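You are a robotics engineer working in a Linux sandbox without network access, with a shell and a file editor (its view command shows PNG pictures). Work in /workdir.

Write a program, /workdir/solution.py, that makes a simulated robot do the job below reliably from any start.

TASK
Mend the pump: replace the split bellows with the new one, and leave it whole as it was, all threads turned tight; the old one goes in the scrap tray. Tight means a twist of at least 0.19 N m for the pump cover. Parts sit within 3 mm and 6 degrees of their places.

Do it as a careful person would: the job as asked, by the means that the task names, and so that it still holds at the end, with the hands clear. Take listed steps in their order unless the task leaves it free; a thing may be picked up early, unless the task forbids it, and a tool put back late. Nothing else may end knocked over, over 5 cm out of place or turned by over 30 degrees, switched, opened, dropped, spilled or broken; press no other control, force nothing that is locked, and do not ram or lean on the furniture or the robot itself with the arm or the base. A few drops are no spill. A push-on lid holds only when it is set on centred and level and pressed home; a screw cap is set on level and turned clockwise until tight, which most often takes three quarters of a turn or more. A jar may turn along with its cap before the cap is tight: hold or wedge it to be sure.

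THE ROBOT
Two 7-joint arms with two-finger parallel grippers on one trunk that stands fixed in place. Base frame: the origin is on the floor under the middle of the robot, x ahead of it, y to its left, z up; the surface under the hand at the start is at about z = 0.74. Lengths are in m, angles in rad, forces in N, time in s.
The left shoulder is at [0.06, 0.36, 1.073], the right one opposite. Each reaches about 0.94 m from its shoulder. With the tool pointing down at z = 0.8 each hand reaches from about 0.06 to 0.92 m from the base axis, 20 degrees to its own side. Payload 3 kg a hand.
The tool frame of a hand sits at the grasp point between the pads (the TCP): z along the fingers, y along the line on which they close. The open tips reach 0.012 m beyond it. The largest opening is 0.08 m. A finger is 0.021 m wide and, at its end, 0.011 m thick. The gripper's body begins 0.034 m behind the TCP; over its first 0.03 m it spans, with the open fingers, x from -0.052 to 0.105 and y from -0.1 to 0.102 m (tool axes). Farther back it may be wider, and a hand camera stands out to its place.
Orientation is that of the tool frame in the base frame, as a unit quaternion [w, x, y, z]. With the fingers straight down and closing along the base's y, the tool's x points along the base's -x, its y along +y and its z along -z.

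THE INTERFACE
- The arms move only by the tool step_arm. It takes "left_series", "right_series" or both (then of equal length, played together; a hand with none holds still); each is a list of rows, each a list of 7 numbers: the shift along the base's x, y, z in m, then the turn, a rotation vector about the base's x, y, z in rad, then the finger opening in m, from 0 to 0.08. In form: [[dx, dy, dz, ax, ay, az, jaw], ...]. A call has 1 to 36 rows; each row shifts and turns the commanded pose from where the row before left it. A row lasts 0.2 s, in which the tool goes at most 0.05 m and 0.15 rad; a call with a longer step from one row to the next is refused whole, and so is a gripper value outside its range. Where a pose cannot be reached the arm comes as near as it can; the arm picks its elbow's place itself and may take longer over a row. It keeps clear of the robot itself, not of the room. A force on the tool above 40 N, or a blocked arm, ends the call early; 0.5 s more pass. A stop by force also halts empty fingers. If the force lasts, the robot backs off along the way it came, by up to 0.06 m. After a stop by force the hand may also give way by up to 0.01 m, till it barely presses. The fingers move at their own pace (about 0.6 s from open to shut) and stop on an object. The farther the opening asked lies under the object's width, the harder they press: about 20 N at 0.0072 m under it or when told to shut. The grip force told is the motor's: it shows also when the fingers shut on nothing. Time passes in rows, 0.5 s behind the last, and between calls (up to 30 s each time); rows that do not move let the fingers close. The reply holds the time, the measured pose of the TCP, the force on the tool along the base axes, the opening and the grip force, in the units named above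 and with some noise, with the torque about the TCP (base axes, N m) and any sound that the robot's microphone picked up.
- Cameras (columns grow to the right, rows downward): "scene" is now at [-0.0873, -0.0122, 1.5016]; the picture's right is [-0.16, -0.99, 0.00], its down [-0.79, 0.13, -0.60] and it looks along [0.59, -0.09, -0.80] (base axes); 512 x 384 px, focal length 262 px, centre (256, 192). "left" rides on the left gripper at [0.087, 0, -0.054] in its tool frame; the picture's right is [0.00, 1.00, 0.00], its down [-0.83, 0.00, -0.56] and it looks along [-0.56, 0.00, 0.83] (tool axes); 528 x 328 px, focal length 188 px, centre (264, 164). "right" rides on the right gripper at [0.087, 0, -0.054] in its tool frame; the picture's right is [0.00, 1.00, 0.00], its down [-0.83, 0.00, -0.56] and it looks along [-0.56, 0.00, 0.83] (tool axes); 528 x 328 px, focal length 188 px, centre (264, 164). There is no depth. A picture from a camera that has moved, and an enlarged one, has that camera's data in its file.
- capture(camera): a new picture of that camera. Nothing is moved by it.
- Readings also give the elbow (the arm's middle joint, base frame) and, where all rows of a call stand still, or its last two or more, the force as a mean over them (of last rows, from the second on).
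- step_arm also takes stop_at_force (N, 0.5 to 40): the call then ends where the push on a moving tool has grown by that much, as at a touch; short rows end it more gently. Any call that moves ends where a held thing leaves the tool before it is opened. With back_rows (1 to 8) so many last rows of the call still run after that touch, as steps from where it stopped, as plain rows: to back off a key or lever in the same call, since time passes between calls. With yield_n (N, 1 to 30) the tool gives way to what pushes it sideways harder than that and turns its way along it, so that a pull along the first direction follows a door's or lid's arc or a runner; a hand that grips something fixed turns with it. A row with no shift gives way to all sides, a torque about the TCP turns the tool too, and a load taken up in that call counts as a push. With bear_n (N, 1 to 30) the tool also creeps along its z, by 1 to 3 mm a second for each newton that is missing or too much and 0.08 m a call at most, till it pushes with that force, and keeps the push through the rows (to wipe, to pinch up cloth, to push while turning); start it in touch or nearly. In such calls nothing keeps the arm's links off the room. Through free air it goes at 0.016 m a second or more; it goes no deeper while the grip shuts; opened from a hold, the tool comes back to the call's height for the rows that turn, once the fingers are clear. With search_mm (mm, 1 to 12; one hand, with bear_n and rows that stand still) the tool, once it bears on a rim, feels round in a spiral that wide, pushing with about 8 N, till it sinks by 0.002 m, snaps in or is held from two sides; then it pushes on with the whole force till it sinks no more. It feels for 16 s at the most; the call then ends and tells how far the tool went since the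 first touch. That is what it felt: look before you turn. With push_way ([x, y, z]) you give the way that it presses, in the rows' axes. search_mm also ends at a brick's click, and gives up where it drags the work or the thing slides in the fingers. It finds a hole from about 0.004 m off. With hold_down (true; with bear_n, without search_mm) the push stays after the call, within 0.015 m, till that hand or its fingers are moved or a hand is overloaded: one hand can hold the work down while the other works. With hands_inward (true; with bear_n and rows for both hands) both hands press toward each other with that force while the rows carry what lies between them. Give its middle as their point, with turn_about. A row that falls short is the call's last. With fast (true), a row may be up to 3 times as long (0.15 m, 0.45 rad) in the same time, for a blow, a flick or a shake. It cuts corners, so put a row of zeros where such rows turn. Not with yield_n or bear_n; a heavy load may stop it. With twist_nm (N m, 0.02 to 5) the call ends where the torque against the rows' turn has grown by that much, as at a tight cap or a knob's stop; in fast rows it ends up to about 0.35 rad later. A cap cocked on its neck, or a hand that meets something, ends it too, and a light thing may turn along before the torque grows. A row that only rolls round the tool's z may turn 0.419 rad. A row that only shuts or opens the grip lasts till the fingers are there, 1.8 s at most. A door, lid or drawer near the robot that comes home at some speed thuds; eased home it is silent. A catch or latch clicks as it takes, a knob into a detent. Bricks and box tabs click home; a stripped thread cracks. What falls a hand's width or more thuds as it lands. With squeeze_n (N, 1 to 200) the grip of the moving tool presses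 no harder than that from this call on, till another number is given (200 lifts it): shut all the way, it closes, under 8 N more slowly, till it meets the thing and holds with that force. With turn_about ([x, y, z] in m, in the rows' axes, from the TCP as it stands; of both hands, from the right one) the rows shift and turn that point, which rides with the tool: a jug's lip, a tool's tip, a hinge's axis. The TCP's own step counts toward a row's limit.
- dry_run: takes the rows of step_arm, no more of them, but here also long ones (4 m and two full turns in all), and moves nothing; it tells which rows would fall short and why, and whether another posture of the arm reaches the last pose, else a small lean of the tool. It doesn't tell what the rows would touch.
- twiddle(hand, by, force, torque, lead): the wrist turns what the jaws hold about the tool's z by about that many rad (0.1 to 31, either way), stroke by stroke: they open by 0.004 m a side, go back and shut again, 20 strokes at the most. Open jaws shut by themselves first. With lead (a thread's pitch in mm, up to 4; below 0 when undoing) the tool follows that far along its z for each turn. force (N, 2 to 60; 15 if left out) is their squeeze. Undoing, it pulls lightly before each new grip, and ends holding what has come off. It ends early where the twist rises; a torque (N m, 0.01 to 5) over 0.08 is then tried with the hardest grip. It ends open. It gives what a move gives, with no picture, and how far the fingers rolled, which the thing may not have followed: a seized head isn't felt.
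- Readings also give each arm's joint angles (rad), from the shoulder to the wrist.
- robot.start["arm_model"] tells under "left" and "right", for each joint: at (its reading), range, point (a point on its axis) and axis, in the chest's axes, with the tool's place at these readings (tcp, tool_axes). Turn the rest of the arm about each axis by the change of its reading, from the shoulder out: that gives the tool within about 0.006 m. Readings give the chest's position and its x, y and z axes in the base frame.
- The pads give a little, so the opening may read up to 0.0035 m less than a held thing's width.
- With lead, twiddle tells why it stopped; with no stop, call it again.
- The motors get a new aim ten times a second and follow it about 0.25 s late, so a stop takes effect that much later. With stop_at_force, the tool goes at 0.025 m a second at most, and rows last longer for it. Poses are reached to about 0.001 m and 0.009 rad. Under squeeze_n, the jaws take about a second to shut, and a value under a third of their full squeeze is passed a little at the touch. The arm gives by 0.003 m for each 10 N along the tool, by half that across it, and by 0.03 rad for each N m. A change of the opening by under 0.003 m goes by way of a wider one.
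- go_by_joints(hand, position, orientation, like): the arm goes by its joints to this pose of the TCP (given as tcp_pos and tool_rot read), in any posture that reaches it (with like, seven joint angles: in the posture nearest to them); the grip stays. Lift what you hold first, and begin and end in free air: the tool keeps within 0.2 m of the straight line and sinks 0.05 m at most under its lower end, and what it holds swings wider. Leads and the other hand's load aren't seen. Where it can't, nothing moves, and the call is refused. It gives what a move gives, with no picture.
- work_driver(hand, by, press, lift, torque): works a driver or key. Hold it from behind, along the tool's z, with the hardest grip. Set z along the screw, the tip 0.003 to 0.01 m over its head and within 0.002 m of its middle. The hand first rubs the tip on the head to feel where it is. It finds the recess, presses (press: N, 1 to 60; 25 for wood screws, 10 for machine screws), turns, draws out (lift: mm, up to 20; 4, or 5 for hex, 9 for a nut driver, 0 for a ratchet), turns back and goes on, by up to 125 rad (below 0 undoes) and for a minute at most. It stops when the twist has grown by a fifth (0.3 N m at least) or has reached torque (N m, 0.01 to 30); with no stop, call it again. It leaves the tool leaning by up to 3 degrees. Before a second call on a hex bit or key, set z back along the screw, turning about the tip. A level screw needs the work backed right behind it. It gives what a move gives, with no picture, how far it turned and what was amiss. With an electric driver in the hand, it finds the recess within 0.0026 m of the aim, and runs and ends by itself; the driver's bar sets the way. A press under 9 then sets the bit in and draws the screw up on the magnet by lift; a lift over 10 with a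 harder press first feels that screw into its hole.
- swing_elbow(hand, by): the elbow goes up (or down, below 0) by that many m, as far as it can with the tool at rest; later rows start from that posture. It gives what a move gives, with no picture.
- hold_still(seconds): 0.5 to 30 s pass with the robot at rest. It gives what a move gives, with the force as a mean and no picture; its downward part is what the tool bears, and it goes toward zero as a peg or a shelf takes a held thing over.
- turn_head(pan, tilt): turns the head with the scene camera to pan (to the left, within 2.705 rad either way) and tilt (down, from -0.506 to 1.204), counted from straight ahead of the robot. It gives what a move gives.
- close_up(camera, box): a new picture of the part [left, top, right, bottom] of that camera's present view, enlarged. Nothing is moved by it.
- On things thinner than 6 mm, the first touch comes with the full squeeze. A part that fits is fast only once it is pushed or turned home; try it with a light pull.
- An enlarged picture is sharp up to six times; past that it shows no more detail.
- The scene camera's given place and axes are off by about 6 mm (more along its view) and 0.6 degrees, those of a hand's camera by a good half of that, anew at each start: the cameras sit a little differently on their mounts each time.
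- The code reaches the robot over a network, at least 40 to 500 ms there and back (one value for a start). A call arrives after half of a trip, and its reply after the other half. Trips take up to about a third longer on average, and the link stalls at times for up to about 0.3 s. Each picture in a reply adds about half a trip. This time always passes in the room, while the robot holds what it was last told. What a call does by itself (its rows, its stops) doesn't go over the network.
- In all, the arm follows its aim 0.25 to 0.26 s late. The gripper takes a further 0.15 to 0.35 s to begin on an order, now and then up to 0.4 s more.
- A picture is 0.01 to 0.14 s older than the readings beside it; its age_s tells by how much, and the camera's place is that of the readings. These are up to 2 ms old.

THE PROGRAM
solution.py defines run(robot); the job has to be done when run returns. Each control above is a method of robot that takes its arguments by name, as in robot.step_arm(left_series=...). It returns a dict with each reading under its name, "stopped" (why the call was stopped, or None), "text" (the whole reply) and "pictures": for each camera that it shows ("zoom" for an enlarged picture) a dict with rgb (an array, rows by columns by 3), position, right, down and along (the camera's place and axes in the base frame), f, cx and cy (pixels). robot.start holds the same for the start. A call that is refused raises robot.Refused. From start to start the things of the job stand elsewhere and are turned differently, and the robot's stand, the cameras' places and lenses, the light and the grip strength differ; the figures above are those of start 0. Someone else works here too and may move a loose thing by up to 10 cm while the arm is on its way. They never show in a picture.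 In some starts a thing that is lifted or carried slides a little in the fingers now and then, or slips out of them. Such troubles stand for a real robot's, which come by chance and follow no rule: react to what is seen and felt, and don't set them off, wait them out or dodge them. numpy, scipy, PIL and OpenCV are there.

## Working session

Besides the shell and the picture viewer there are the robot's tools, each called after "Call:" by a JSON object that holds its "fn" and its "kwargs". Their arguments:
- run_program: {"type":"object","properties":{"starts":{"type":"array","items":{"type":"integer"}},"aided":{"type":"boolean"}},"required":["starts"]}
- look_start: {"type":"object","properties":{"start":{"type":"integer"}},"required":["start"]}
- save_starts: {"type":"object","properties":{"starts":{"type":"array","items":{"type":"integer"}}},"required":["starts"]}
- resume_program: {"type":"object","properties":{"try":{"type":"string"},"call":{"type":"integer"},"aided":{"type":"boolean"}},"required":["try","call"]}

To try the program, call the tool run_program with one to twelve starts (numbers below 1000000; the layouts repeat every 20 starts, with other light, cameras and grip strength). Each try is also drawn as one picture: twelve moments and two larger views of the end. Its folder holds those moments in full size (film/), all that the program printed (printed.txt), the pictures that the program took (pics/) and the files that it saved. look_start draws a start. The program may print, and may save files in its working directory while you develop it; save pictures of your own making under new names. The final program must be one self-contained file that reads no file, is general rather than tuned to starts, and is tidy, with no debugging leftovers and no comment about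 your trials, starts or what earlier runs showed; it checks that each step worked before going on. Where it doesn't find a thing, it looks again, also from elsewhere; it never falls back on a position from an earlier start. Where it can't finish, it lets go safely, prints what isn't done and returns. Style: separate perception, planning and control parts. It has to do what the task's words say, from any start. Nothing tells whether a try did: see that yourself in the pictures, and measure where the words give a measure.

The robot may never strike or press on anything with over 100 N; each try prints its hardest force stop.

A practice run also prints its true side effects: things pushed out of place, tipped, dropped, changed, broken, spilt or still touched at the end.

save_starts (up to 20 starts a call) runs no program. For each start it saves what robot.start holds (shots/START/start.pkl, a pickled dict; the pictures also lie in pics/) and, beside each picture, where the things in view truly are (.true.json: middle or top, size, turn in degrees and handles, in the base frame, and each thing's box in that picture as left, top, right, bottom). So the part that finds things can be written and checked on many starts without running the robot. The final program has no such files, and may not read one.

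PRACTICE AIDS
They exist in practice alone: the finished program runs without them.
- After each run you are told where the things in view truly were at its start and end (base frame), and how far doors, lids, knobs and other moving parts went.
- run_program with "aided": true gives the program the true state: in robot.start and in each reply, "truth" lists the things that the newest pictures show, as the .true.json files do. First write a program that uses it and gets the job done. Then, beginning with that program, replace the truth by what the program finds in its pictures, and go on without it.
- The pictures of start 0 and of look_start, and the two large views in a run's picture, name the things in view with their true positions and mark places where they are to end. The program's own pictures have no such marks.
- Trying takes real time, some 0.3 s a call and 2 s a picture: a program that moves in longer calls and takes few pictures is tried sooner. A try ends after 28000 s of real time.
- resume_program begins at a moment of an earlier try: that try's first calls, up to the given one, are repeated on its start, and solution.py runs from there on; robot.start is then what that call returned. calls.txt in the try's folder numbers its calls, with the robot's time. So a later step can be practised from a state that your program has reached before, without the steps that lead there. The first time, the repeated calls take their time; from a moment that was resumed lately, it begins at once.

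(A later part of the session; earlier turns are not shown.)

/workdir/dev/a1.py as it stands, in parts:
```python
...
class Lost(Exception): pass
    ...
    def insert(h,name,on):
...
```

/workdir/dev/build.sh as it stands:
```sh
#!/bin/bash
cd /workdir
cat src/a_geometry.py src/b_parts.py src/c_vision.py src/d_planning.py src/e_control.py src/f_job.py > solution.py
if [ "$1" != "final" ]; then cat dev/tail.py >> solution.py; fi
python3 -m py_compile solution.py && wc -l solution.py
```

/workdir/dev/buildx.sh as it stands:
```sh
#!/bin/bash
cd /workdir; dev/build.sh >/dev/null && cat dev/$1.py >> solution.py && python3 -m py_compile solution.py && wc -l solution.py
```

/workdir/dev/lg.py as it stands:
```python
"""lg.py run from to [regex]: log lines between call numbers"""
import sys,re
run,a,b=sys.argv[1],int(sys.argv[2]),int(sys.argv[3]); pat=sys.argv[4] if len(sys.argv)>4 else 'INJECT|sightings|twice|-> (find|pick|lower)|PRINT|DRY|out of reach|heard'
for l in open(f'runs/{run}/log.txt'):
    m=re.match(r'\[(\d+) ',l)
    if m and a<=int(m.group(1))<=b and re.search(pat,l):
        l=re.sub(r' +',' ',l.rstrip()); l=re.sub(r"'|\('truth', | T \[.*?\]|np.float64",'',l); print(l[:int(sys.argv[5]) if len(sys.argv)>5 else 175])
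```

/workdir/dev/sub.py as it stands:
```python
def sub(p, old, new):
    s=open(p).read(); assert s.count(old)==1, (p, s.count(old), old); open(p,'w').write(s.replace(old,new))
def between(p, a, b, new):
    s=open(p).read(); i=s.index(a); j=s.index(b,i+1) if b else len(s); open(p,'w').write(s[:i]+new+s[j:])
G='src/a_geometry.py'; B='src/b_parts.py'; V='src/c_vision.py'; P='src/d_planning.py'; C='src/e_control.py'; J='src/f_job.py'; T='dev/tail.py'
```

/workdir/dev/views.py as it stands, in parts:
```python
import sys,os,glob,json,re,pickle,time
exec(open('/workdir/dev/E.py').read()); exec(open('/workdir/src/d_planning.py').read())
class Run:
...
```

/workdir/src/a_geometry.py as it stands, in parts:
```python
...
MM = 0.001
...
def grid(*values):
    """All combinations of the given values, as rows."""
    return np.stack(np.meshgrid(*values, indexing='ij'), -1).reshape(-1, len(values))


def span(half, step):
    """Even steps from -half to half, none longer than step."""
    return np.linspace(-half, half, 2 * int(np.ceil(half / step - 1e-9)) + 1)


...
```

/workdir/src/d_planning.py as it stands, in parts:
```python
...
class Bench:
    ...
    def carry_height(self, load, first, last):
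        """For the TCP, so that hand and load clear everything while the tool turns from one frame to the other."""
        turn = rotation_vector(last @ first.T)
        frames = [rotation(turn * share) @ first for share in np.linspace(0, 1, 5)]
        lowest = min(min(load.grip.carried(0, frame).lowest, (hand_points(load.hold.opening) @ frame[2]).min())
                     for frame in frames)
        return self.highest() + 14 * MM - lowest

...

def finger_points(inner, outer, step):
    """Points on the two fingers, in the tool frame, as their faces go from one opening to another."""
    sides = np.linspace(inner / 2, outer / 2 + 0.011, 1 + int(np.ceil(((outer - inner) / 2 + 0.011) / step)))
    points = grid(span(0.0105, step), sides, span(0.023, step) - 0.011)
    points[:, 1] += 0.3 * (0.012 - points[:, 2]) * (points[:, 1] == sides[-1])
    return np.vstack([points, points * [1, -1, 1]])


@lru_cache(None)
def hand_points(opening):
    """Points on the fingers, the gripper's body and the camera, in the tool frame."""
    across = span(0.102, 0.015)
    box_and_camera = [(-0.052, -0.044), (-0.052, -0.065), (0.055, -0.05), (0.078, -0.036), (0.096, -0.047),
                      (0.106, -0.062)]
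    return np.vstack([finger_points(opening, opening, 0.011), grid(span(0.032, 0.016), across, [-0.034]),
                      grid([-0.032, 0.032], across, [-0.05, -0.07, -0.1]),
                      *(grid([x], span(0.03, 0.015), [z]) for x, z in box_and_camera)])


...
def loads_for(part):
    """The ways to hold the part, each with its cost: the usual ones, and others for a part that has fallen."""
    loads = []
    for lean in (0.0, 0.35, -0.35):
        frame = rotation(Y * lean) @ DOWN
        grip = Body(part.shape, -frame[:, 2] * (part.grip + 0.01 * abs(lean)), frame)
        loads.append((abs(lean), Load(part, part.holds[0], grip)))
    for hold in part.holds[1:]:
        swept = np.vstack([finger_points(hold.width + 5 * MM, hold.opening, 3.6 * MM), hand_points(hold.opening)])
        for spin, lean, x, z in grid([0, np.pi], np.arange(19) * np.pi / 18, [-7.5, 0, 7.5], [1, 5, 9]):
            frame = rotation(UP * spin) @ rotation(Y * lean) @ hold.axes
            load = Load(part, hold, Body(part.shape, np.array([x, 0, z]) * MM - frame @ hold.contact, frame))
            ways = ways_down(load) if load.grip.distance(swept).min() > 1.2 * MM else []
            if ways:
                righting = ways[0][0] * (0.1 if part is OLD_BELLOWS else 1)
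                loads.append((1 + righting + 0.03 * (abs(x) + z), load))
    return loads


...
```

View /workdir/m1.png

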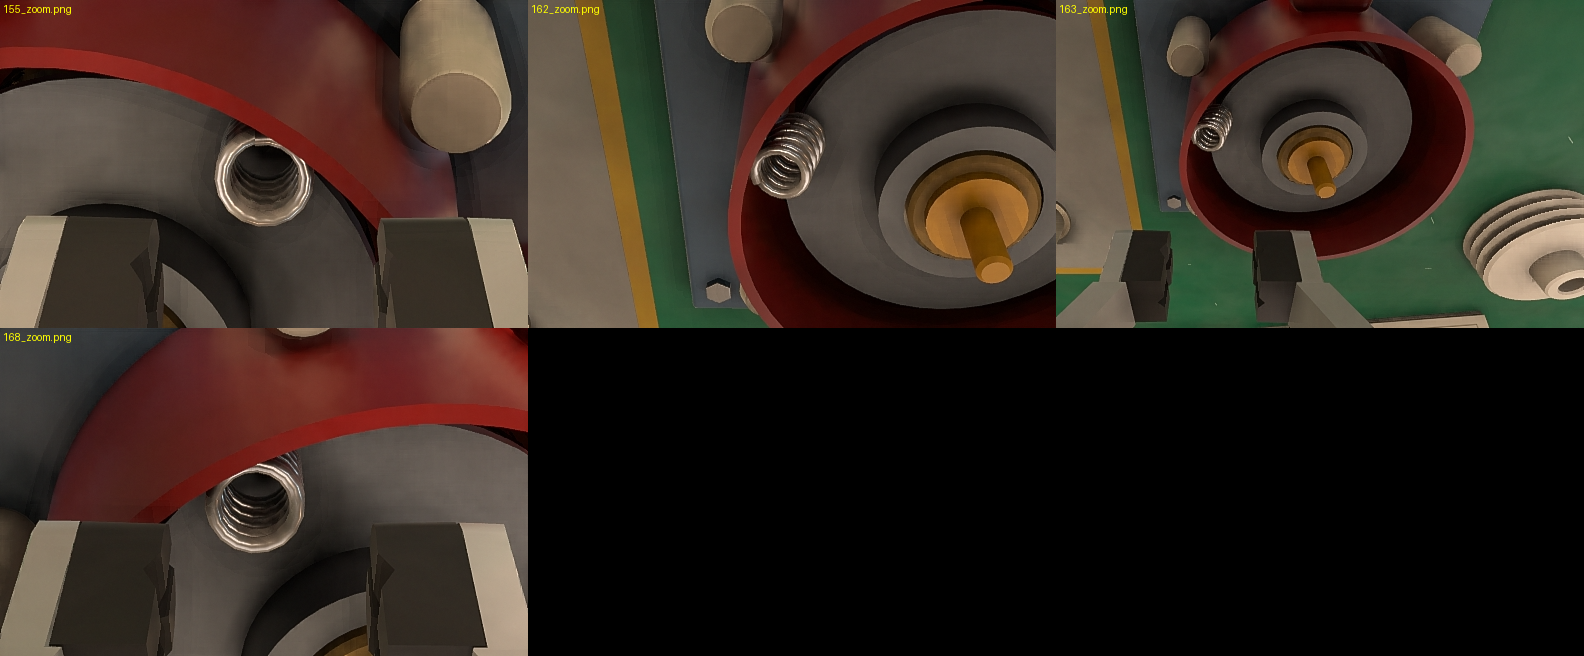

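```bash
cd /workdir && cat > /tmp/ed.py <<'E'
import sys; sys.path.insert(0,'/workdir/dev')
from sub import *
between(P,"def finger_points(","@lru_cache(None)\ndef hand_points",'''def finger_points(inner, outer, edges_only=False):
    """Points in the room that the two fingers take as their faces go from one opening to another, in the tool frame."""
    half = np.array([0.0105, (outer - inner) / 4 + 0.0055, 0.023])
    points = grid(*(span(size, 3 * MM) for size in half))
    borders = np.isclose(np.abs(points), half)
    points += [0, inner / 2 + half[1], -0.011]
    points[:, 1] += 0.3 * (0.012 - points[:, 2]) * (points[:, 1] == points[:, 1].max())
    points = points[borders.sum(axis=1) >= 2 * edges_only]
    return np.vstack([points, points * [1, -1, 1]])


''')
sub(P,"finger_points(opening, opening, 0.011), grid(span(0.032, 0.016), across, [-0.034]),","finger_points(opening, opening, True), grid(span(0.032, 0.016), across, [-0.034]),")
sub(P,"hold.opening, 3.6 * MM)","hold.opening)")
E
python3 /tmp/ed.py;  python3 /tmp/t.py | sed 's/usual//; s/cam dz//' | cut -c1-120 | awk 'NR<=12 || /NONE/ || /^[34]/'; echo "1.0 bellows plate button cover" > dev/drop.cfg; dev/buildx.sh x_drop
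```

```text
39 loads 1.7s
pump cover tilt 0 hold 0  True lean 0  0.00 head -0.0 z 89.0 put lean 0 tilt 0 -> 0 0.0s
809 loads 6.1s
pump button tilt 0 hold 0  True lean 0  0.00 head -0.0 z 84.0 put lean 0 tilt 0 -> 0 0.5s
616 loads 3.3s
valve spring tilt 0 hold 0  True lean 0  0.00 head -0.0 z 80.0 put lean 0 tilt 0 -> 0 0.6s
676 loads 6.4s
vent valve tilt 0 hold 0  True lean 0  0.00 head -0.0 z 79.0 put lean 0 tilt 0 -> 0 0.4s
239 loads 2.8s
pressure plate tilt 0 hold 0  True lean 0  0.00 head -0.0 z 62.0 put lean 0 tilt 0 -> 0 0.2s
319 loads 7.1s
split bellows tilt 0 hold 0  True lean 0  0.00 head -0.0 z 60.0 put lean 0 tilt 0 -> 0 0.2s
new bellows tilt 150 NONE 0.2s
new bellows tilt 180 NONE 0.2s
pressure plate tilt 180 NONE 0.1s
pump cover tilt 180 NONE 0.0s
split bellows tilt 150 NONE 0.2s
new bellows tilt 150 NONE 0.2s
32 -90 valve spring tilt 0 hold 0  True lean 20  -0.34 head -1.6 z 67.5 put lean 20 tilt 0 -> 0 1.1s
32 0 valve spring tilt 0 hold 0  True lean 20  -0.34 head -0.0 z 67.5 put lean 20 tilt 0 -> 0 1.0s
32 180 valve spring tilt 0 hold 0  True lean 20  0.34 head -0.0 z 67.5 put lean 20 tilt 0 -> 0 1.0s
40 -90 valve spring tilt 0 hold 1  False lean 0  0.00 head -1.6 z 64.0 put lean 0 tilt 0 -> 0 18.1s
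40 0 valve spring tilt 0 hold 1  False lean 0  -0.00 head -0.0 z 64.0 put lean 0 tilt 0 -> 0 15.2s
40 180 valve spring tilt 0 hold 1  False lean 0  0.00 head -0.0 z 64.0 put lean 0 tilt 0 -> 0 14.5s
47 -90 valve spring tilt 0 hold 1  False lean 10  0.17 head 1.6 z 66.6 put lean 10 tilt 0 -> 0 10.9s
47 0 valve spring tilt 0 hold 1  False lean 10  -0.17 head -0.0 z 66.6 put lean 10 tilt 0 -> 0 7.7s
47 180 valve spring tilt 0 hold 1  False lean 10  0.17 head -0.0 z 66.6 put lean 10 tilt 0 -> 0 6.9s
47 -90 valve spring tilt 10 hold 2  False lean 10  0.17 head 1.6 z 66.6 put lean 15 tilt 5 -> 0 12.9s
47 0 valve spring tilt 10 hold 2  False lean 10  -0.17 head -0.0 z 66.6 put lean 15 tilt 5 -> 0 9.0s
47 180 valve spring tilt 10 hold 2  False lean 10  0.17 head -0.0 z 66.6 put lean 15 tilt 5 -> 0 9.1s
35 -90 valve spring tilt 90 hold 3  False lean 5  -0.09 head -1.6 z 63.9 put lean 0 tilt 90 -> 90 19.7s
35 0 valve spring tilt 90 hold 3  False lean 5  -0.09 head 0.0 z 63.9 put lean 0 tilt 90 -> 90 12.7s
35 180 valve spring tilt 90 hold 3  False lean 5  0.09 head -0.0 z 63.9 put lean 0 tilt 90 -> 90 13.8s
45 -90 valve spring tilt 90 hold 3  False lean 5  -0.09 head -1.6 z 63.2 put lean 0 tilt 90 -> 90 16.4s
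45 0 valve spring tilt 90 hold 3  False lean 5  -0.09 head 0.0 z 63.2 put lean 0 tilt 90 -> 90 14.4s
45 180 valve spring tilt 90 hold 3  False lean 5  0.09 head -0.0 z 63.2 put lean 0 tilt 90 -> 90 14.1s
1657 solution.py
```

Call:
{"fn": "run_program", "kwargs": {"starts": [10,11,12], "aided": true}}

```text
start 10: the program ran to its end; ended at 226 s after 148 calls; force stops 5, the hardest at 40 N; side effects: none; picture: runs/031_start10/film.png
truly, at the start (base frame, m): new bellows middle [0.745, 0.129, 0.763], turned 73.0 degrees; pump button middle [0.63, -0.07, 0.818], turned -90.0 degrees; pump cover middle [0.63, -0.07, 0.814], turned -90.0 degrees; scrap tray top [0.547, 0.102, 0.744], turned -168.0 degrees; scrap tray middle [0.547, 0.102, 0.755], turned -168.0 degrees; pump lid housing middle [0.62, -0.07, 0.779], turned -90.0 degrees
truly, at the end (base frame, m): new bellows middle [0.745, 0.129, 0.763], turned 73.0 degrees; pressure plate middle [0.632, -0.071, 0.792], turned -90.0 degrees; pump button middle [0.633, -0.073, 0.818], turned -85.0 degrees; pump cover middle [0.646, -0.189, 0.759], turned 67.0 degrees; split bellows middle [0.632, -0.071, 0.778], turned -90.0 degrees; scrap tray top [0.547, 0.102, 0.744], turned -168.0 degrees; spare stopper middle [0.6, -0.6, 0.755], turned 90.0 degrees; cream spares box left inner wall middle [0.607, -0.722, 0.741], turned to 0.0 degrees (shut 90.0, open 0.0); cream spares box left wall top middle [0.607, -0.754, 0.741], turned to 0.0 degrees (shut 90.0, open 0.0); cream spares box left front ear middle [0.524, -0.797, 0.741], turned to -0.0 degrees (shut 90.0, open 0.0)
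truly, parts that move: cream spares box left inner wall turns from 90 (shut) to 0 (open) degrees: 0 at the start, 0 to 0 on the way, 0 at the end; cream spares box left wall top turns from 90 (shut) to 0 (open) degrees: 0 at the start, 0 to 0 on the way, 0 at the end; cream spares box left front ear turns from 90 (shut) to 0 (open) degrees: -0 at the start, -0 to -0 on the way, -0 at the end
Once more: injected drop of the pump cover.
Once more: the right arm does not reach [ 0.629 -0.07   0.812].
Once more: the right arm was stopped: stopped in row 2 (right hand): the force on the tool passed its limit at 40 N (the readings are from after the stop); the commanded pose is now the measured one.
Once more: the right arm does not reach [ 0.635 -0.069  0.787].
Once more: the right arm was stopped: stopped in row 2 (right hand): the force on the tool passed its limit at 40 N (the readings are from after the stop); the commanded pose is now the measured one.
Once more: the right arm was stopped: stopped in row 3 (right hand): the force on the tool passed its limit at 40 N (the readings are from after the stop); the commanded pose is now the measured one.
Once more: the right arm was stopped: stopped in row 3 (right hand): the force on the tool passed its limit at 40 N (the readings are from after the stop); the commanded pose is now the measured one.
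Once more: the right arm was stopped: stopped in row 3 (right hand): the force on the tool passed its limit at 40 N (the readings are from after the stop); the commanded pose is now the measured one.
Gave up: the right arm was stopped: stopped in row 3 (right hand): the force on the tool passed its limit at 40 N (the readings are from after the stop); the commanded pose is now the measured one. Not done: take the pump cover off; take the pump button off; take the valve spring off; take the vent valve off; take the pressure plate off; put the split bellows in the scrap tray; put the new bellows in; put the pressure plate in; put the vent valve in; put the valve spring in; put the pump button in; put the pump cover in; screw the cover tight; see that the split bellows still lies in the tray.

start 11: the program ran to its end; ended at 808 s after 452 calls; force stops 5, the hardest at 53 N; side effects: none; picture: runs/031_start11/film.png
truly, at the start (base frame, m): new bellows middle [0.582, 0.073, 0.763], turned 86.0 degrees; pump button middle [0.43, -0.07, 0.818], turned -90.0 degrees; pump cover middle [0.43, -0.07, 0.814], turned -90.0 degrees; scrap tray top [0.441, 0.125, 0.744], turned -84.0 degrees; scrap tray middle [0.441, 0.125, 0.755], turned -84.0 degrees; pump lid housing middle [0.42, -0.07, 0.779], turned -90.0 degrees; leaflet middle [0.794, -0.103, 0.873], turned -99.0 degrees
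truly, at the end (base frame, m): new bellows middle [0.468, -0.033, 0.831], turned 86.0 degrees; pressure plate middle [0.38, -0.337, 0.747], turned -85.0 degrees; vent valve middle [0.431, -0.258, 0.754], turned -88.0 degrees; valve spring middle [0.342, -0.267, 0.747], turned -40.0 degrees; pump button middle [0.502, -0.19, 0.752], turned -88.0 degrees; pump cover middle [0.504, -0.355, 0.753], turned 65.0 degrees; split bellows middle [0.441, 0.097, 0.78], turned -98.0 degrees; scrap tray top [0.441, 0.125, 0.744], turned -84.0 degrees; spare stopper middle [0.4, -0.6, 0.755], turned 90.0 degrees; cream spares box left inner wall middle [0.407, -0.722, 0.741], turned to 0.0 degrees (shut 90.0, open 0.0); cream spares box left wall top middle [0.407, -0.754, 0.741], turned to 0.0 degrees (shut 90.0, open 0.0); cream spares box left outer wall middle [0.407, -0.787, 0.741], turned to -0.0 degrees (shut 90.0, open 0.0); cream spares box left back ear middle [0.489, -0.797, 0.741], turned to 0.0 degrees (shut 90.0, open 0.0); cream spares box left front ear middle [0.324, -0.797, 0.741], turned to -0.0 degrees (shut 90.0, open 0.0)
truly, parts that move: cream spares box left inner wall turns from 90 (shut) to 0 (open) degrees: 0 at the start, 0 to 0 on the way, 0 at the end; cream spares box left outer wall turns from 90 (shut) to 0 (open) degrees: -0 at the start, -0 to -0 on the way, -0 at the end; cream spares box left back ear turns from 90 (shut) to 0 (open) degrees: 0 at the start, 0 to 0 on the way, 0 at the end; cream spares box left front ear turns from 90 (shut) to 0 (open) degrees: -0 at the start, -0 to -0 on the way, -0 at the end; cream spares box left wall top turns from 90 (shut) to 0 (open) degrees: 0 at the start, 0 to 0 on the way, 0 at the end
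Once more: injected drop of the pump cover.
Once more: the right arm was stopped: stopped in row 2 (right hand): the force on the tool passed its limit at 45 N (the readings are from after the stop); the commanded pose is now the measured one.
Once more: the right arm was stopped: stopped in row 2 (right hand): the force on the tool passed its limit at 46 N (the readings are from after the stop); the commanded pose is now the measured one.
Once more: the right arm was stopped: stopped in row 3 (right hand): the force on the tool passed its limit at 40 N (the readings are from after the stop); the commanded pose is now the measured one.
Once more: the right arm was stopped: stopped in row 2 (right hand): the force on the tool passed its limit at 53 N (the readings are from after the stop); the commanded pose is now the measured one.
Once more: the right arm was stopped: stopped in row 3 (right hand): the force on the tool passed its limit at 40 N (the readings are from after the stop); the commanded pose is now the measured one.
Once more: injected drop of the pump button.
Once more: injected drop of the pressure plate.
Once more: injected drop of the pressure plate.
Once more: injected drop of the split bellows.
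Once more: injected drop of the new bellows.
Once more: the right hand cannot get at the new bellows.
Once more: the right hand cannot get at the new bellows.
Once more: the right hand cannot get at the new bellows.
Once more: the right hand cannot get at the new bellows.
Once more: the right hand cannot get at the new bellows.
Once more: the right hand cannot get at the new bellows.
Once more: the right hand cannot get at the new bellows.
Gave up: the right hand cannot get at the new bellows. Not done: put the new bellows in; put the pressure plate in; put the vent valve in; put the valve spring in; put the pump button in; put the pump cover in; screw the cover tight; see that the split bellows still lies in the tray.

start 12: the program ran to its end; ended at 176 s after 133 calls; force stops 7, the hardest at 48 N; side effects: none; picture: runs/031_start12/film.png
truly, at the start (base frame, m): new bellows middle [0.628, 0.131, 0.763], turned -11.0 degrees; pump button middle [0.53, -0.12, 0.818], turned -90.0 degrees; pump cover middle [0.53, -0.12, 0.814], turned -90.0 degrees; scrap tray top [0.46, 0.112, 0.744], turned -87.0 degrees; pump lid housing middle [0.52, -0.12, 0.779], turned -90.0 degrees; scrap tray middle [0.46, 0.112, 0.755], turned -87.0 degrees; leaflet middle [0.831, -0.102, 0.873], turned -90.0 degrees
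truly, at the end (base frame, m): new bellows middle [0.628, 0.131, 0.763], turned -11.0 degrees; pressure plate middle [0.53, -0.119, 0.792], turned -89.0 degrees; pump button middle [0.53, -0.119, 0.818], turned -89.0 degrees; pump cover middle [0.56, -0.232, 0.774], turned 63.0 degrees; split bellows middle [0.53, -0.119, 0.778], turned -89.0 degrees; scrap tray top [0.46, 0.112, 0.744], turned -87.0 degrees; spare stopper middle [0.5, -0.65, 0.755], turned 90.0 degrees; cream spares box left inner wall middle [0.507, -0.772, 0.741], turned to 0.0 degrees (shut 90.0, open 0.0)
truly, parts that move: cream spares box left inner wall turns from 90 (shut) to 0 (open) degrees: 0 at the start, 0 to 0 on the way, 0 at the end; cream spares box left back ear turns from 90 (shut) to 0 (open) degrees: 0 at the start, 0 to 0 on the way, 0 at the end
Once more: injected drop of the pump cover.
Once more: the right arm was stopped: stopped in row 3 (right hand): the force on the tool passed its limit at 40 N (the readings are from after the stop); the commanded pose is now the measured one.
Once more: the right arm was stopped: stopped in row 2 (right hand): the force on the tool passed its limit at 48 N (the readings are from after the stop); the commanded pose is now the measured one.
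Once more: the right arm was stopped: stopped in row 3 (right hand): the force on the tool passed its limit at 40 N (the readings are from after the stop); the commanded pose is now the measured one.
Once more: the right arm was stopped: stopped in row 2 (right hand): the force on the tool passed its limit at 48 N (the readings are from after the stop); the commanded pose is now the measured one.
Once more: the right arm was stopped: stopped in row 3 (right hand): the force on the tool passed its limit at 40 N (the readings are from after the stop); the commanded pose is now the measured one.
Once more: the right arm was stopped: stopped in row 3 (right hand): the force on the tool passed its limit at 40 N (the readings are from after the stop); the commanded pose is now the measured one.
Once more: the right arm was stopped: stopped in row 2 (right hand): the force on the tool passed its limit at 45 N (the readings are from after the stop); the commanded pose is now the measured one.
Gave up: the right arm was stopped: stopped in row 2 (right hand): the force on the tool passed its limit at 45 N (the readings are from after the stop); the commanded pose is now the measured one. Not done: take the pump cover off; take the pump button off; take the valve spring off; take the vent valve off; take the pressure plate off; put the split bellows in the scrap tray; put the new bellows in; put the pressure plate in; put the vent valve in; put the valve spring in; put the pump button in; put the pump cover in; screw the cover tight; see that the split bellows still lies in the tray.
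```

```bash
cd /workdir && for s in 10 11 12; do n=$(grep INJECT runs/031_start$s/log.txt | head -1 | sed 's/\[\([0-9]*\).*/\1/'); python3 dev/lg.py 031_start$s $n $((n+22)) 'INJECT|twice|measure |-> (find|pick|lower)|PRINT|step' 150 | head -8; echo; done; n=$(grep INJECT runs/031_start11/log.txt | tail -2 | head -1| sed 's/\[\([0-9]*\).*/\1/');  python3 dev/lg.py 031_start11 $n 452 'INJECT|twice|-> (find|pick|lower)' 150 | head -12
```

```text
[60 86] -> pick (op, 0.0569, hold, 0, grip, (0.0002 -0.0000 0.0279 tilt 179.9), rot, [0.0, -0.0, -0.01])
[60 86] INJECT pump cover from pump row 0 of 11
[62 92] PRINT Once more: injected drop of the pump cover.
[66 97] measure None sup 0.00 d None 0.0s
[66 97] measure (0.6206 -0.0760 0.8067 tilt 0.0) sup 0.22 d [-9.5 -6.2 0. ] 1.7s
[74 117] measure_twice (0.6351 -0.0693 0.7850 tilt 13.5) sup 0.50 colour [0.38 0.32 0.3 ] 3.4s
[75 117] -> find ([0.632, -0.0698, 0.7979], tilt 13, [0.641, -0.159, 0.788], 45))
[77 123] step [0.6307, -0.0692, 0.8302] F [-0.8, 2.4, 6.2] op 0.0788

[59 82] -> pick (op, 0.0567, hold, 0, grip, (-0.0003 -0.0000 0.0269 tilt 180.0), rot, [0.0, 0.0, -0.0])
[59 82] INJECT pump cover from pump row 9 of 11
[60 86] step [0.5089, -0.3691, 0.8734] F [-0.8, 0.8, -0.1] op 0.0649 heard: thud
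[61 90] PRINT Once more: injected drop of the pump cover.
[65 94] measure None sup 0.00 d None 0.0s
[65 94] measure (0.4324 -0.0684 0.8069 tilt 0.0) sup 0.25 d [2.1 0.9 0. ] 2.0s
[73 114] measure_twice (0.4345 -0.0661 0.8064 tilt 175.1) sup 0.57 colour [0.34 0.33 0.33] 3.2s
[77 120] measure_twice (0.4335 -0.0665 0.8149 tilt 180.0) sup 0.64 colour [0.43 0.29 0.28] 3.5s

[62 85] -> pick (op, 0.0569, hold, 0, grip, (-0.0001 -0.0000 0.0293 tilt 179.9), rot, [-0.0, -0.0, -0.01])
[62 85] INJECT pump cover from pump row 3 of 11
[64 91] PRINT Once more: injected drop of the pump cover.
[68 95] measure None sup 0.00 d None 0.0s
[68 95] measure (0.5298 -0.1205 0.8032 tilt 4.8) sup 0.29 d [ 0.7 0.2 -3.1] 1.7s
[76 114] measure_twice (0.5315 -0.1206 0.8109 tilt 173.1) sup 0.54 colour [0.36 0.32 0.32] 1.4s
[77 114] -> find ([0.53, -0.1211, 0.7978], tilt 173, [0.563, -0.228, 0.779], 30))
[79 119] step [0.5264, -0.1215, 0.8039] F [-1.8, -1.4, 2.8] op 0.0787 stopped in row 3 (right hand): the force on the tool passed its limit at 40 N (t

[336 546] -> pick (op, 0.0312, hold, 0, grip, (-0.0000 0.0000 0.0460 tilt 179.8), rot, [-0.0, -0.01, -0.0])
[336 546] INJECT split bellows from pump row 3 of 7
[348 570] measure_twice (0.4163 -0.0768 0.7845 tilt 180.0) sup 0.30 colour [0.42 0.29 0.28] 5.6s
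[352 578] measure_twice (0.4124 -0.0604 0.7618 tilt 90.0) sup 0.13 colour [0.43 0.29 0.28] 2.8s
[358 602] measure_twice (0.4077 -0.0709 0.8323 tilt 150.0) sup 0.38 colour [0.5 0.26 0.24] 6.1s
[362 611] measure_twice (0.4172 -0.0625 0.8170 tilt 136.9) sup 0.32 colour [0.54 0.24 0.22] 5.9s
[374 641] measure_twice (0.4402 0.0997 0.7881 tilt 159.4) sup 0.71 colour [0.44 0.35 0.21] 8.4s
[374 641] -> find ([0.4411, 0.0916, 0.7666], tilt 159, [0.441, 0.097, 0.78], 20))
[375 641] -> find_tray (0.4407 0.1258 0.7409 tilt 0.0)
[377 652] -> find ([0.5816, 0.0737, 0.7647], tilt 0, [0.582, 0.073, 0.763], 0))
[385 669] -> pick (op, 0.0309, hold, 0, grip, (-0.0000 -0.0000 0.0451 tilt 179.9), rot, [0.0, -0.0, -0.0])
[385 669] INJECT new bellows from bench row 4 of 7
```

```bash
cd /workdir; ls; wc -l src/*.py; cat src/a_geometry.py src/b_parts.py
```

```text
__pycache__
all_scene.png
dev
m1.png
m2.png
pics
r_button.png
r_cover.png
r_housing.png
r_new.png
r_plate.png
r_spring.png
r_valve.png
runs
shots
solution.py
src
start0
  269 src/a_geometry.py
   71 src/b_parts.py
  353 src/c_vision.py
  234 src/d_planning.py
  143 src/e_control.py
  485 src/f_job.py
 1555 total
"""Mends the pump: takes it apart, scraps the split bellows, builds it up on the new one and screws the cover tight.

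The file has five parts: geometry and the things' models, perception, planning, control, and the job itself.
Lengths are in m and angles in rad, in the base frame, unless something else is said.
"""
import heapq
from collections import namedtuple
from contextlib import suppress
from functools import lru_cache, partial

import cv2
import numpy as np
from scipy.optimize import least_squares
from scipy.spatial.transform import Rotation


class Trouble(Exception):
    """A step did not go as planned, and is to be tried again."""


class Stuck(Exception):
    """There is no way on."""


# ======================================================================================================================
# Geometry and models
# ======================================================================================================================

MM = 0.001
X, Y, UP = np.eye(3)
DOWN = np.diag([-1.0, 1.0, -1.0])  # the tool frame with the fingers straight down, closing along y


def unit(vector):
    return vector / (np.linalg.norm(vector, axis=-1, keepdims=True) + 1e-12)


def rotation(vector):
    return Rotation.from_rotvec(vector).as_matrix()


def rotation_vector(matrix):
    return Rotation.from_matrix(matrix).as_rotvec()


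def angle_between(a, b):
    return np.arctan2(np.linalg.norm(np.cross(a, b)), a @ b)


def turning(a, b):
    """The shortest rotation that takes direction a to direction b."""
    axis = np.cross(a, b)
    if np.linalg.norm(axis) < 1e-9:
        axis = np.cross(a, X if abs(a[0]) < 0.9 else Y)
    return rotation(unit(axis) * angle_between(a, b))


def heading(frame):
    """The turn of the tool about the vertical, counted from DOWN."""
    return np.arctan2(-frame[0, 1], frame[1, 1])


def flat_distance(a, b):
    return np.linalg.norm((np.asarray(a) - b)[..., :2], axis=-1)


def at_height(point, z):
    return np.array([point[0], point[1], z])


def grid(*values):
    """All combinations of the given values, as rows."""
    return np.stack(np.meshgrid(*values, indexing='ij'), -1).reshape(-1, len(values))


def span(half, step):
    """Even steps from -half to half, none longer than step."""
    return np.linspace(-half, half, 2 * int(np.ceil(half / step - 1e-9)) + 1)


def depth(shape, tilt):
    """How far the lowest point of a tilted shape lies under the middle of its foot."""
    return (shape.profile @ np.array([np.sin(tilt), -np.cos(tilt)])).max(axis=0)


class Round:
    """A solid of revolution about z: its profile and its visible rings, as (radius, height) in mm."""
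    CELL = 0.25 * MM
    gleam, spins, fineness = 0.0, [0.0], 3.0  # fineness: the step in pixels in which it is looked for

    def __init__(self, profile, rings=()):
        self.profile, self.rings = np.array(profile) * MM, np.array(rings) * MM
        self.radius, self.height = self.profile.max(axis=0)
        cells = np.zeros((int(self.height / self.CELL) + 9, int(self.radius / self.CELL) + 9), np.uint8)
        cv2.fillPoly(cells, [np.round(self.profile / self.CELL + [0, 4]).astype(np.int32)], 1)
        self.solid = cv2.erode(cells, np.ones((3, 3), np.uint8)) > 0
        rows, columns = np.nonzero(self.solid)
        weight_height, tilts = np.average(rows - 4, weights=columns) * self.CELL, np.radians(np.arange(181))
        energy = depth(self, tilts) + weight_height * np.cos(tilts)
        downhill = np.array([min(i, max(i - 1, 0), min(i + 1, 180), key=energy.__getitem__) for i in range(181)])
        for _ in range(8):
            downhill = downhill[downhill]
        self.rests = tilts[downhill]

    def settled(self, tilt):
        """The tilt at which it comes to rest on a flat bench when it is let go at this one."""
        return self.rests[np.minimum(np.degrees(tilt).astype(int), 180)]

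    def distance(self, points):
        corners = np.column_stack([np.hypot(points[:, 0], points[:, 1]), points[:, 2]])[:, None] - self.profile
        sides = np.roll(self.profile, -1, axis=0) - self.profile
        along = np.clip((corners * sides).sum(axis=2) / (sides * sides).sum(axis=1), 0, 1)
        return np.linalg.norm(corners - along[..., None] * sides, axis=2).min(axis=1) * ~Round.contains(self, points)

    def contains(self, points):
        row = np.round(points[..., 2] / self.CELL).astype(int) + 4
        column = np.round(np.hypot(points[..., 0], points[..., 1]) / self.CELL).astype(int)
        return self.solid[np.clip(row, 0, len(self.solid) - 1), np.minimum(column, self.solid.shape[1] - 1)]

    def edges(self, eye, spacing):
        """Points and tangents along the rings, and along the sides as the eye sees them."""
        points, tangents = [], []
        for r, z in self.rings:
            angle = np.linspace(0, 2 * np.pi, max(20, int(2 * np.pi * r / spacing)), endpoint=False)
            outward = np.column_stack([np.cos(angle), np.sin(angle), 0 * angle])
            points.append(r * outward + z * UP)
            tangents.append(np.cross(UP, outward))
        bearing, distance = np.arctan2(eye[1], eye[0]), np.hypot(eye[0], eye[1])
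        for (r0, z0), (r1, z1) in zip(self.profile, self.profile[1:]):
            if z1 - z0 < 5 * MM or r0 != r1 or not 0 < r0 < distance:
                continue
            heights = np.linspace(z0 + MM, z1 - MM, max(2, int(0.6 * (z1 - z0) / spacing)))[:, None]
            for angle in bearing + np.arccos(r0 / distance) * np.array([-1, 1]):
                points.append(r0 * (np.cos(angle) * X + np.sin(angle) * Y) + heights * UP)
                tangents.append(np.tile(UP, (len(heights), 1)))
        return np.vstack(points), np.vstack(tangents)


class Coil(Round):
    """A right-handed coil of bright wire about z, in mm. From afar it shows by the gleam along its wire."""
    spins, fineness = np.arange(6) * np.pi / 3, 1.5

    def __init__(self, radius, wire, turns, heights, afar):
        outer, height = radius + wire, heights[-1] + wire
        super().__init__([(0, 0), (outer, 0), (outer, height), (0, height)])
        self.core, self.wire, self.turns, self.heights = radius * MM, wire * MM, turns, np.array(heights) * MM
        self.gleam = 0.3 * self.wire if afar else 0.0

    def line(self, turns):
        angle = 2 * np.pi * turns
        return np.stack([self.core * np.cos(angle), self.core * np.sin(angle),
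                         np.interp(turns, self.turns, self.heights)], -1)

    def contains(self, points):
        turns = np.arctan2(points[..., 1:2], points[..., 0:1]) / (2 * np.pi) % 1 + np.arange(self.turns[-1])
        up = np.abs(points[..., 2:] - np.interp(turns, self.turns, self.heights)).min(axis=-1)
        return np.hypot(np.hypot(points[..., 0], points[..., 1]) - self.core, up) < 0.9 * self.wire

    def edges(self, eye, spacing):
        turns = np.arange(0, self.turns[-1] - 0.01, min(spacing / (2 * np.pi * self.core), 0.08))
        points = self.line(turns)
        tangents, sight = unit(self.line(turns + 0.01) - points), unit(eye - points)
        if self.gleam:
            return points + unit(sight + UP) * self.wire, tangents
        aside = unit(np.cross(tangents, sight)) * self.wire
        return np.vstack([points + aside, points - aside]), np.vstack([tangents, tangents])


class Oblong:
    """A rectangle with a border and round corners, in mm: a tray with its wall and floor, a slab or a flat mat."""
    gleam = 0.0

    def __init__(self, length, width, border, corner, spins, height=0, floor=0):
        self.outer = np.array([length, width]) * MM / 2
        self.inner, self.corner, self.spins = self.outer - border * MM, corner * MM, spins
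        self.radius, self.height, self.floor = np.linalg.norm(self.outer), height * MM, floor * MM
        self.profile = np.array([[self.radius, 0], [self.radius, self.height]])

    def distance(self, points):
        flat, z = np.abs(points[..., :2]), points[..., 2]
        outside, inside = (flat - self.outer).max(axis=-1), (self.inner - flat).min(axis=-1)
        return np.maximum.reduce([outside, -z, z - self.height, np.minimum(inside, z - self.floor)])

    def contains(self, points):
        return self.distance(points) < -0.3 * MM

    def edges(self, eye, spacing):
        points, tangents = [], []
        for half, heights in ((self.outer, {0, self.height}), (self.inner, {self.floor, self.height})):
            for z in heights:
                for along, size, across in ((X, half[0], Y * half[1]), (Y, half[1], X * half[0])):
                    steps = span(size - self.corner, 2 * spacing)[:, None] * along + z * UP
                    points += [steps + across, steps - across]
                    tangents.append(np.tile(along, (2 * len(steps), 1)))
        return np.vstack(points), np.vstack(tangents)


class Fingers:
    """The room that the two fingers fill, in the tool frame."""
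    radius, height, profile = 0.1, 0.0, np.zeros((1, 2))

    def __init__(self, opening):
        self.opening = opening

    def contains(self, points):
        x, y, z = np.abs(points[..., 0]), np.abs(points[..., 1]) - self.opening / 2, points[..., 2]
        return (x < 11 * MM) & (y > 0) & (y < 14 * MM - 0.3 * z) & (z < 12.5 * MM)


class Body:
    """A shape at a place: the middle of its foot, and its axes."""

    def __init__(self, shape, foot, frame=np.eye(3)):
        self.shape, self.foot, self.frame = shape, np.array(foot, float), frame
        self.axis = frame[:, 2]
        self.middle, self.top = self.at(shape.height / 2), self.at(shape.height)
        self.tilt = angle_between(self.axis, UP)
        self.lowest = self.foot[2] - depth(shape, self.tilt)
        self.highest = self.foot[2] + depth(shape, np.pi - self.tilt)

    def at(self, height):
        return self.foot + self.axis * height

    def moved(self, shift, turn=(0, 0, 0)):
        """Shifted, and turned about its middle."""
        spin = rotation(turn)
        return Body(self.shape, self.middle + shift + spin @ (self.foot - self.middle), spin @ self.frame)

    def spun(self):
        """The turns about its own axis that look different."""
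        return [self.moved(0, self.axis * angle) for angle in self.shape.spins]

    def flipped(self):
        return self.moved(0, self.frame[:, 0] * np.pi)

    def resting(self, z):
        """Raised or lowered until its lowest point is at this height."""
        return self.moved(UP * (z - self.lowest))

    def tilted(self, tilt):
        return self.moved(0, unit(np.cross(UP, self.axis) + 1e-9 * Y) * (tilt - self.tilt))

    def settled(self):
        """As it comes to rest when it is let go on a flat bench."""
        return self.tilted(self.shape.settled(self.tilt)).resting(self.lowest)

    def carried(self, position, frame):
        """In the base frame, if it is given in a frame with this position and these axes."""
        return Body(self.shape, position + frame @ self.foot, frame @ self.frame)

    def relative(self, position, frame):
        return self.carried(-frame.T @ position, frame.T)

    def contains(self, points):
        local = (points - self.foot) @ self.frame
        inside = np.einsum('...i,...i', local, local) < self.shape.radius ** 2 + self.shape.height ** 2
        inside[inside] = self.shape.contains(local[inside])
        return inside

    def distance(self, points):
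        return self.shape.distance((points - self.foot) @ self.frame)

    def filling(self):
        """Points spread through the body."""
        across, along = np.linspace(-1, 1, 14) * self.shape.radius, np.linspace(0.05, 0.95, 10) * self.shape.height
        points = self.foot + grid(across, across, along) @ self.frame.T
        return points[self.contains(points)]


class Hold:
    """Where the pads can take a part, in mm: across its axis at a height, or along its axis, so far out from it."""

    def __init__(self, height, width, out=None, play=10):
        self.width, self.opening, self.along = width * MM, (width + play) * MM, out is not None
        self.contact = np.array([out or 0, 0, height]) * MM
        self.axes = rotation(X * np.pi / 2) if self.along else np.eye(3)


class Part:
    """A part of the pump and how it is handled; lengths are given in mm.

    colour: its shares of red, green and blue. holds: the usual one, then those for a part that has fallen. grip: the usual height of the TCP over its
    foot. squeeze: in N. seat: the height of its foot over the housing's, in place. entry: how far over its seat it
    meets the part that guides it. near: its shape as the hand sees it from close by.
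    """

    def __init__(self, name, shape, colour, holds, grip, squeeze, seat, entry, near=None):
        self.name, self.shape, self.near = name, shape, near or shape
        self.colour, self.holds, self.squeeze = np.array(colour), holds, squeeze
        self.grip, self.seat, self.entry = grip * MM, seat * MM, entry * MM


CLOSED_PUMP = Round([(0, 0), (60, 0), (60, 61.2), (28.5, 63.5), (28.5, 77.5), (22, 77.5), (22, 78.5), (20, 80.5),
                     (0, 80.5)], [(59.7, 57.7), (59.9, 61.2), (22, 78.5), (20, 80.5)])
HOUSING = Round([(0, 0), (60, 0), (60, 58), (57, 58), (57, 5), (0, 5)], [(60, 58), (56.9, 58)])
BELLOWS = Round([(0, 0), (42, 0), (44, 2), (36, 6.5), (44, 11), (36, 15), (44, 19.5), (36, 24), (44, 28), (42, 30),
                 (16, 30), (16, 44.7), (14.7, 46), (9.4, 46), (8, 44.7), (8, 34), (0, 34)],
                [(44, 2), (44, 11), (44, 19.5), (44, 28), (42, 30), (16, 30), (16, 44.7), (9.4, 46), (8, 44.7)])
FAR_COIL, NEAR_COIL = (Coil(5.9, 1.02, [0, 1, 5, 6], [1, 2.5, 17.5, 19], afar) for afar in (True, False))
TRAY = Oblong(140, 130, 3, 12, np.arange(18) * np.pi / 18, height=30, floor=4)
MAT = Oblong(315, 280, 7, 7, span(0.4, 0.1))
STAND = Oblong(184, 170, 1, 1, [0.0], height=10, floor=10)  # the slab on which the pump stands between pegs
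PEG = Round([(0, 0), (9, 0), (9, 36), (0, 36)])
SPOUT = Oblong(36, 32, 1, 1, [0.0], height=38, floor=38)
FIXTURES = [Body(STAND, [-0.008, 0, -STAND.height]), Body(SPOUT, [-0.076, 0, 0])]  # from the housing's foot
FIXTURES += [Body(PEG, [x, side * y, 0]) for x, y in ((0.042, 0.058), (-0.042, 0.058), (-0.08, 0.026))
             for side in (1, -1)]

OLD_BELLOWS, NEW_BELLOWS = (
    Part(name, BELLOWS, colour, [Hold(39, 31, play=22), Hold(39, 31), Hold(15, 29, out=35)],
         grip=45, squeeze=15, seat=5, entry=12)
    for name, colour in (('split bellows', (0.46, 0.34, 0.2)), ('new bellows', (0.37, 0.33, 0.3))))
PLATE = Part('pressure plate',
             Round([(16.7, 0), (44, 0), (46, 3), (23, 3), (23, 14), (16.7, 14)],
                   [(46, 3), (23, 3), (23, 14), (16.7, 14)]),
             (0.33, 0.33, 0.34), [Hold(9, 45.5, play=14), Hold(9, 45.5), Hold(1.5, 3, out=37)],
             grip=17, squeeze=15, seat=35, entry=17)
VALVE = Part('vent valve',
             Round([(0, 0), (6, 0), (7.5, 1.5), (7.5, 8), (12, 8), (12, 11), (4, 11), (4, 28), (3, 29), (0, 29)],
                   [(12, 8), (12, 11), (4, 11), (4, 28), (3, 29)]),
             (0.52, 0.35, 0.13), [Hold(23, 7.5, play=22), Hold(23, 7.5), Hold(9.5, 23.5), Hold(14.5, 29, out=0)],
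             grip=26, squeeze=12, seat=43, entry=10)
SPRING = Part('valve spring', FAR_COIL, (0.35, 0.33, 0.32), [Hold(15, 13.5, play=22), Hold(15, 13.5), Hold(10, 13.5), Hold(10, 20, out=0)],
              grip=16, squeeze=10, seat=54, entry=19, near=NEAR_COIL)
BUTTON = Part('pump button',
              Round([(0, 18), (8, 18), (8, 0), (26, 0), (26, 2.5), (22, 2.5), (22, 22.5), (20, 24.5), (0, 24.5)],
                    [(26, 0), (26, 2.5), (22, 2.5), (22, 22.5), (20, 24.5)]),
              (0.39, 0.33, 0.28), [Hold(15, 43.5, play=22), Hold(15, 43.5), Hold(1.2, 51.5), Hold(12.2, 24.5, out=13)],
              grip=18, squeeze=15, seat=56, entry=19)
COVER = Part('pump cover',
             Round([(23, 9), (53, 8), (53, 0), (55.5, 0), (55.5, 7), (60, 7), (60, 10), (28.5, 13), (28.5, 25.5),
                    (27.5, 26.5), (23, 26.5)], [(59.7, 6.6), (59.9, 10.1), (23.1, 26.5), (28.5, 25.5)]),
             (0.36, 0.32, 0.32), [Hold(21, 57, play=22), Hold(21, 57)], grip=28, squeeze=25, seat=56, entry=17)

STACK = (NEW_BELLOWS, PLATE, VALVE, SPRING, BUTTON, COVER)  # from the bottom up
GUIDES = {PLATE: NEW_BELLOWS, VALVE: NEW_BELLOWS, SPRING: VALVE, BUTTON: SPRING, COVER: BUTTON}  # what each slides on
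PITCH, THREAD = 4 * MM, 5 * MM  # the cover's lead for each turn, and its way from loose to tight
BENCH_HEIGHT = 0.74  # roughly; it is measured on the pump
```

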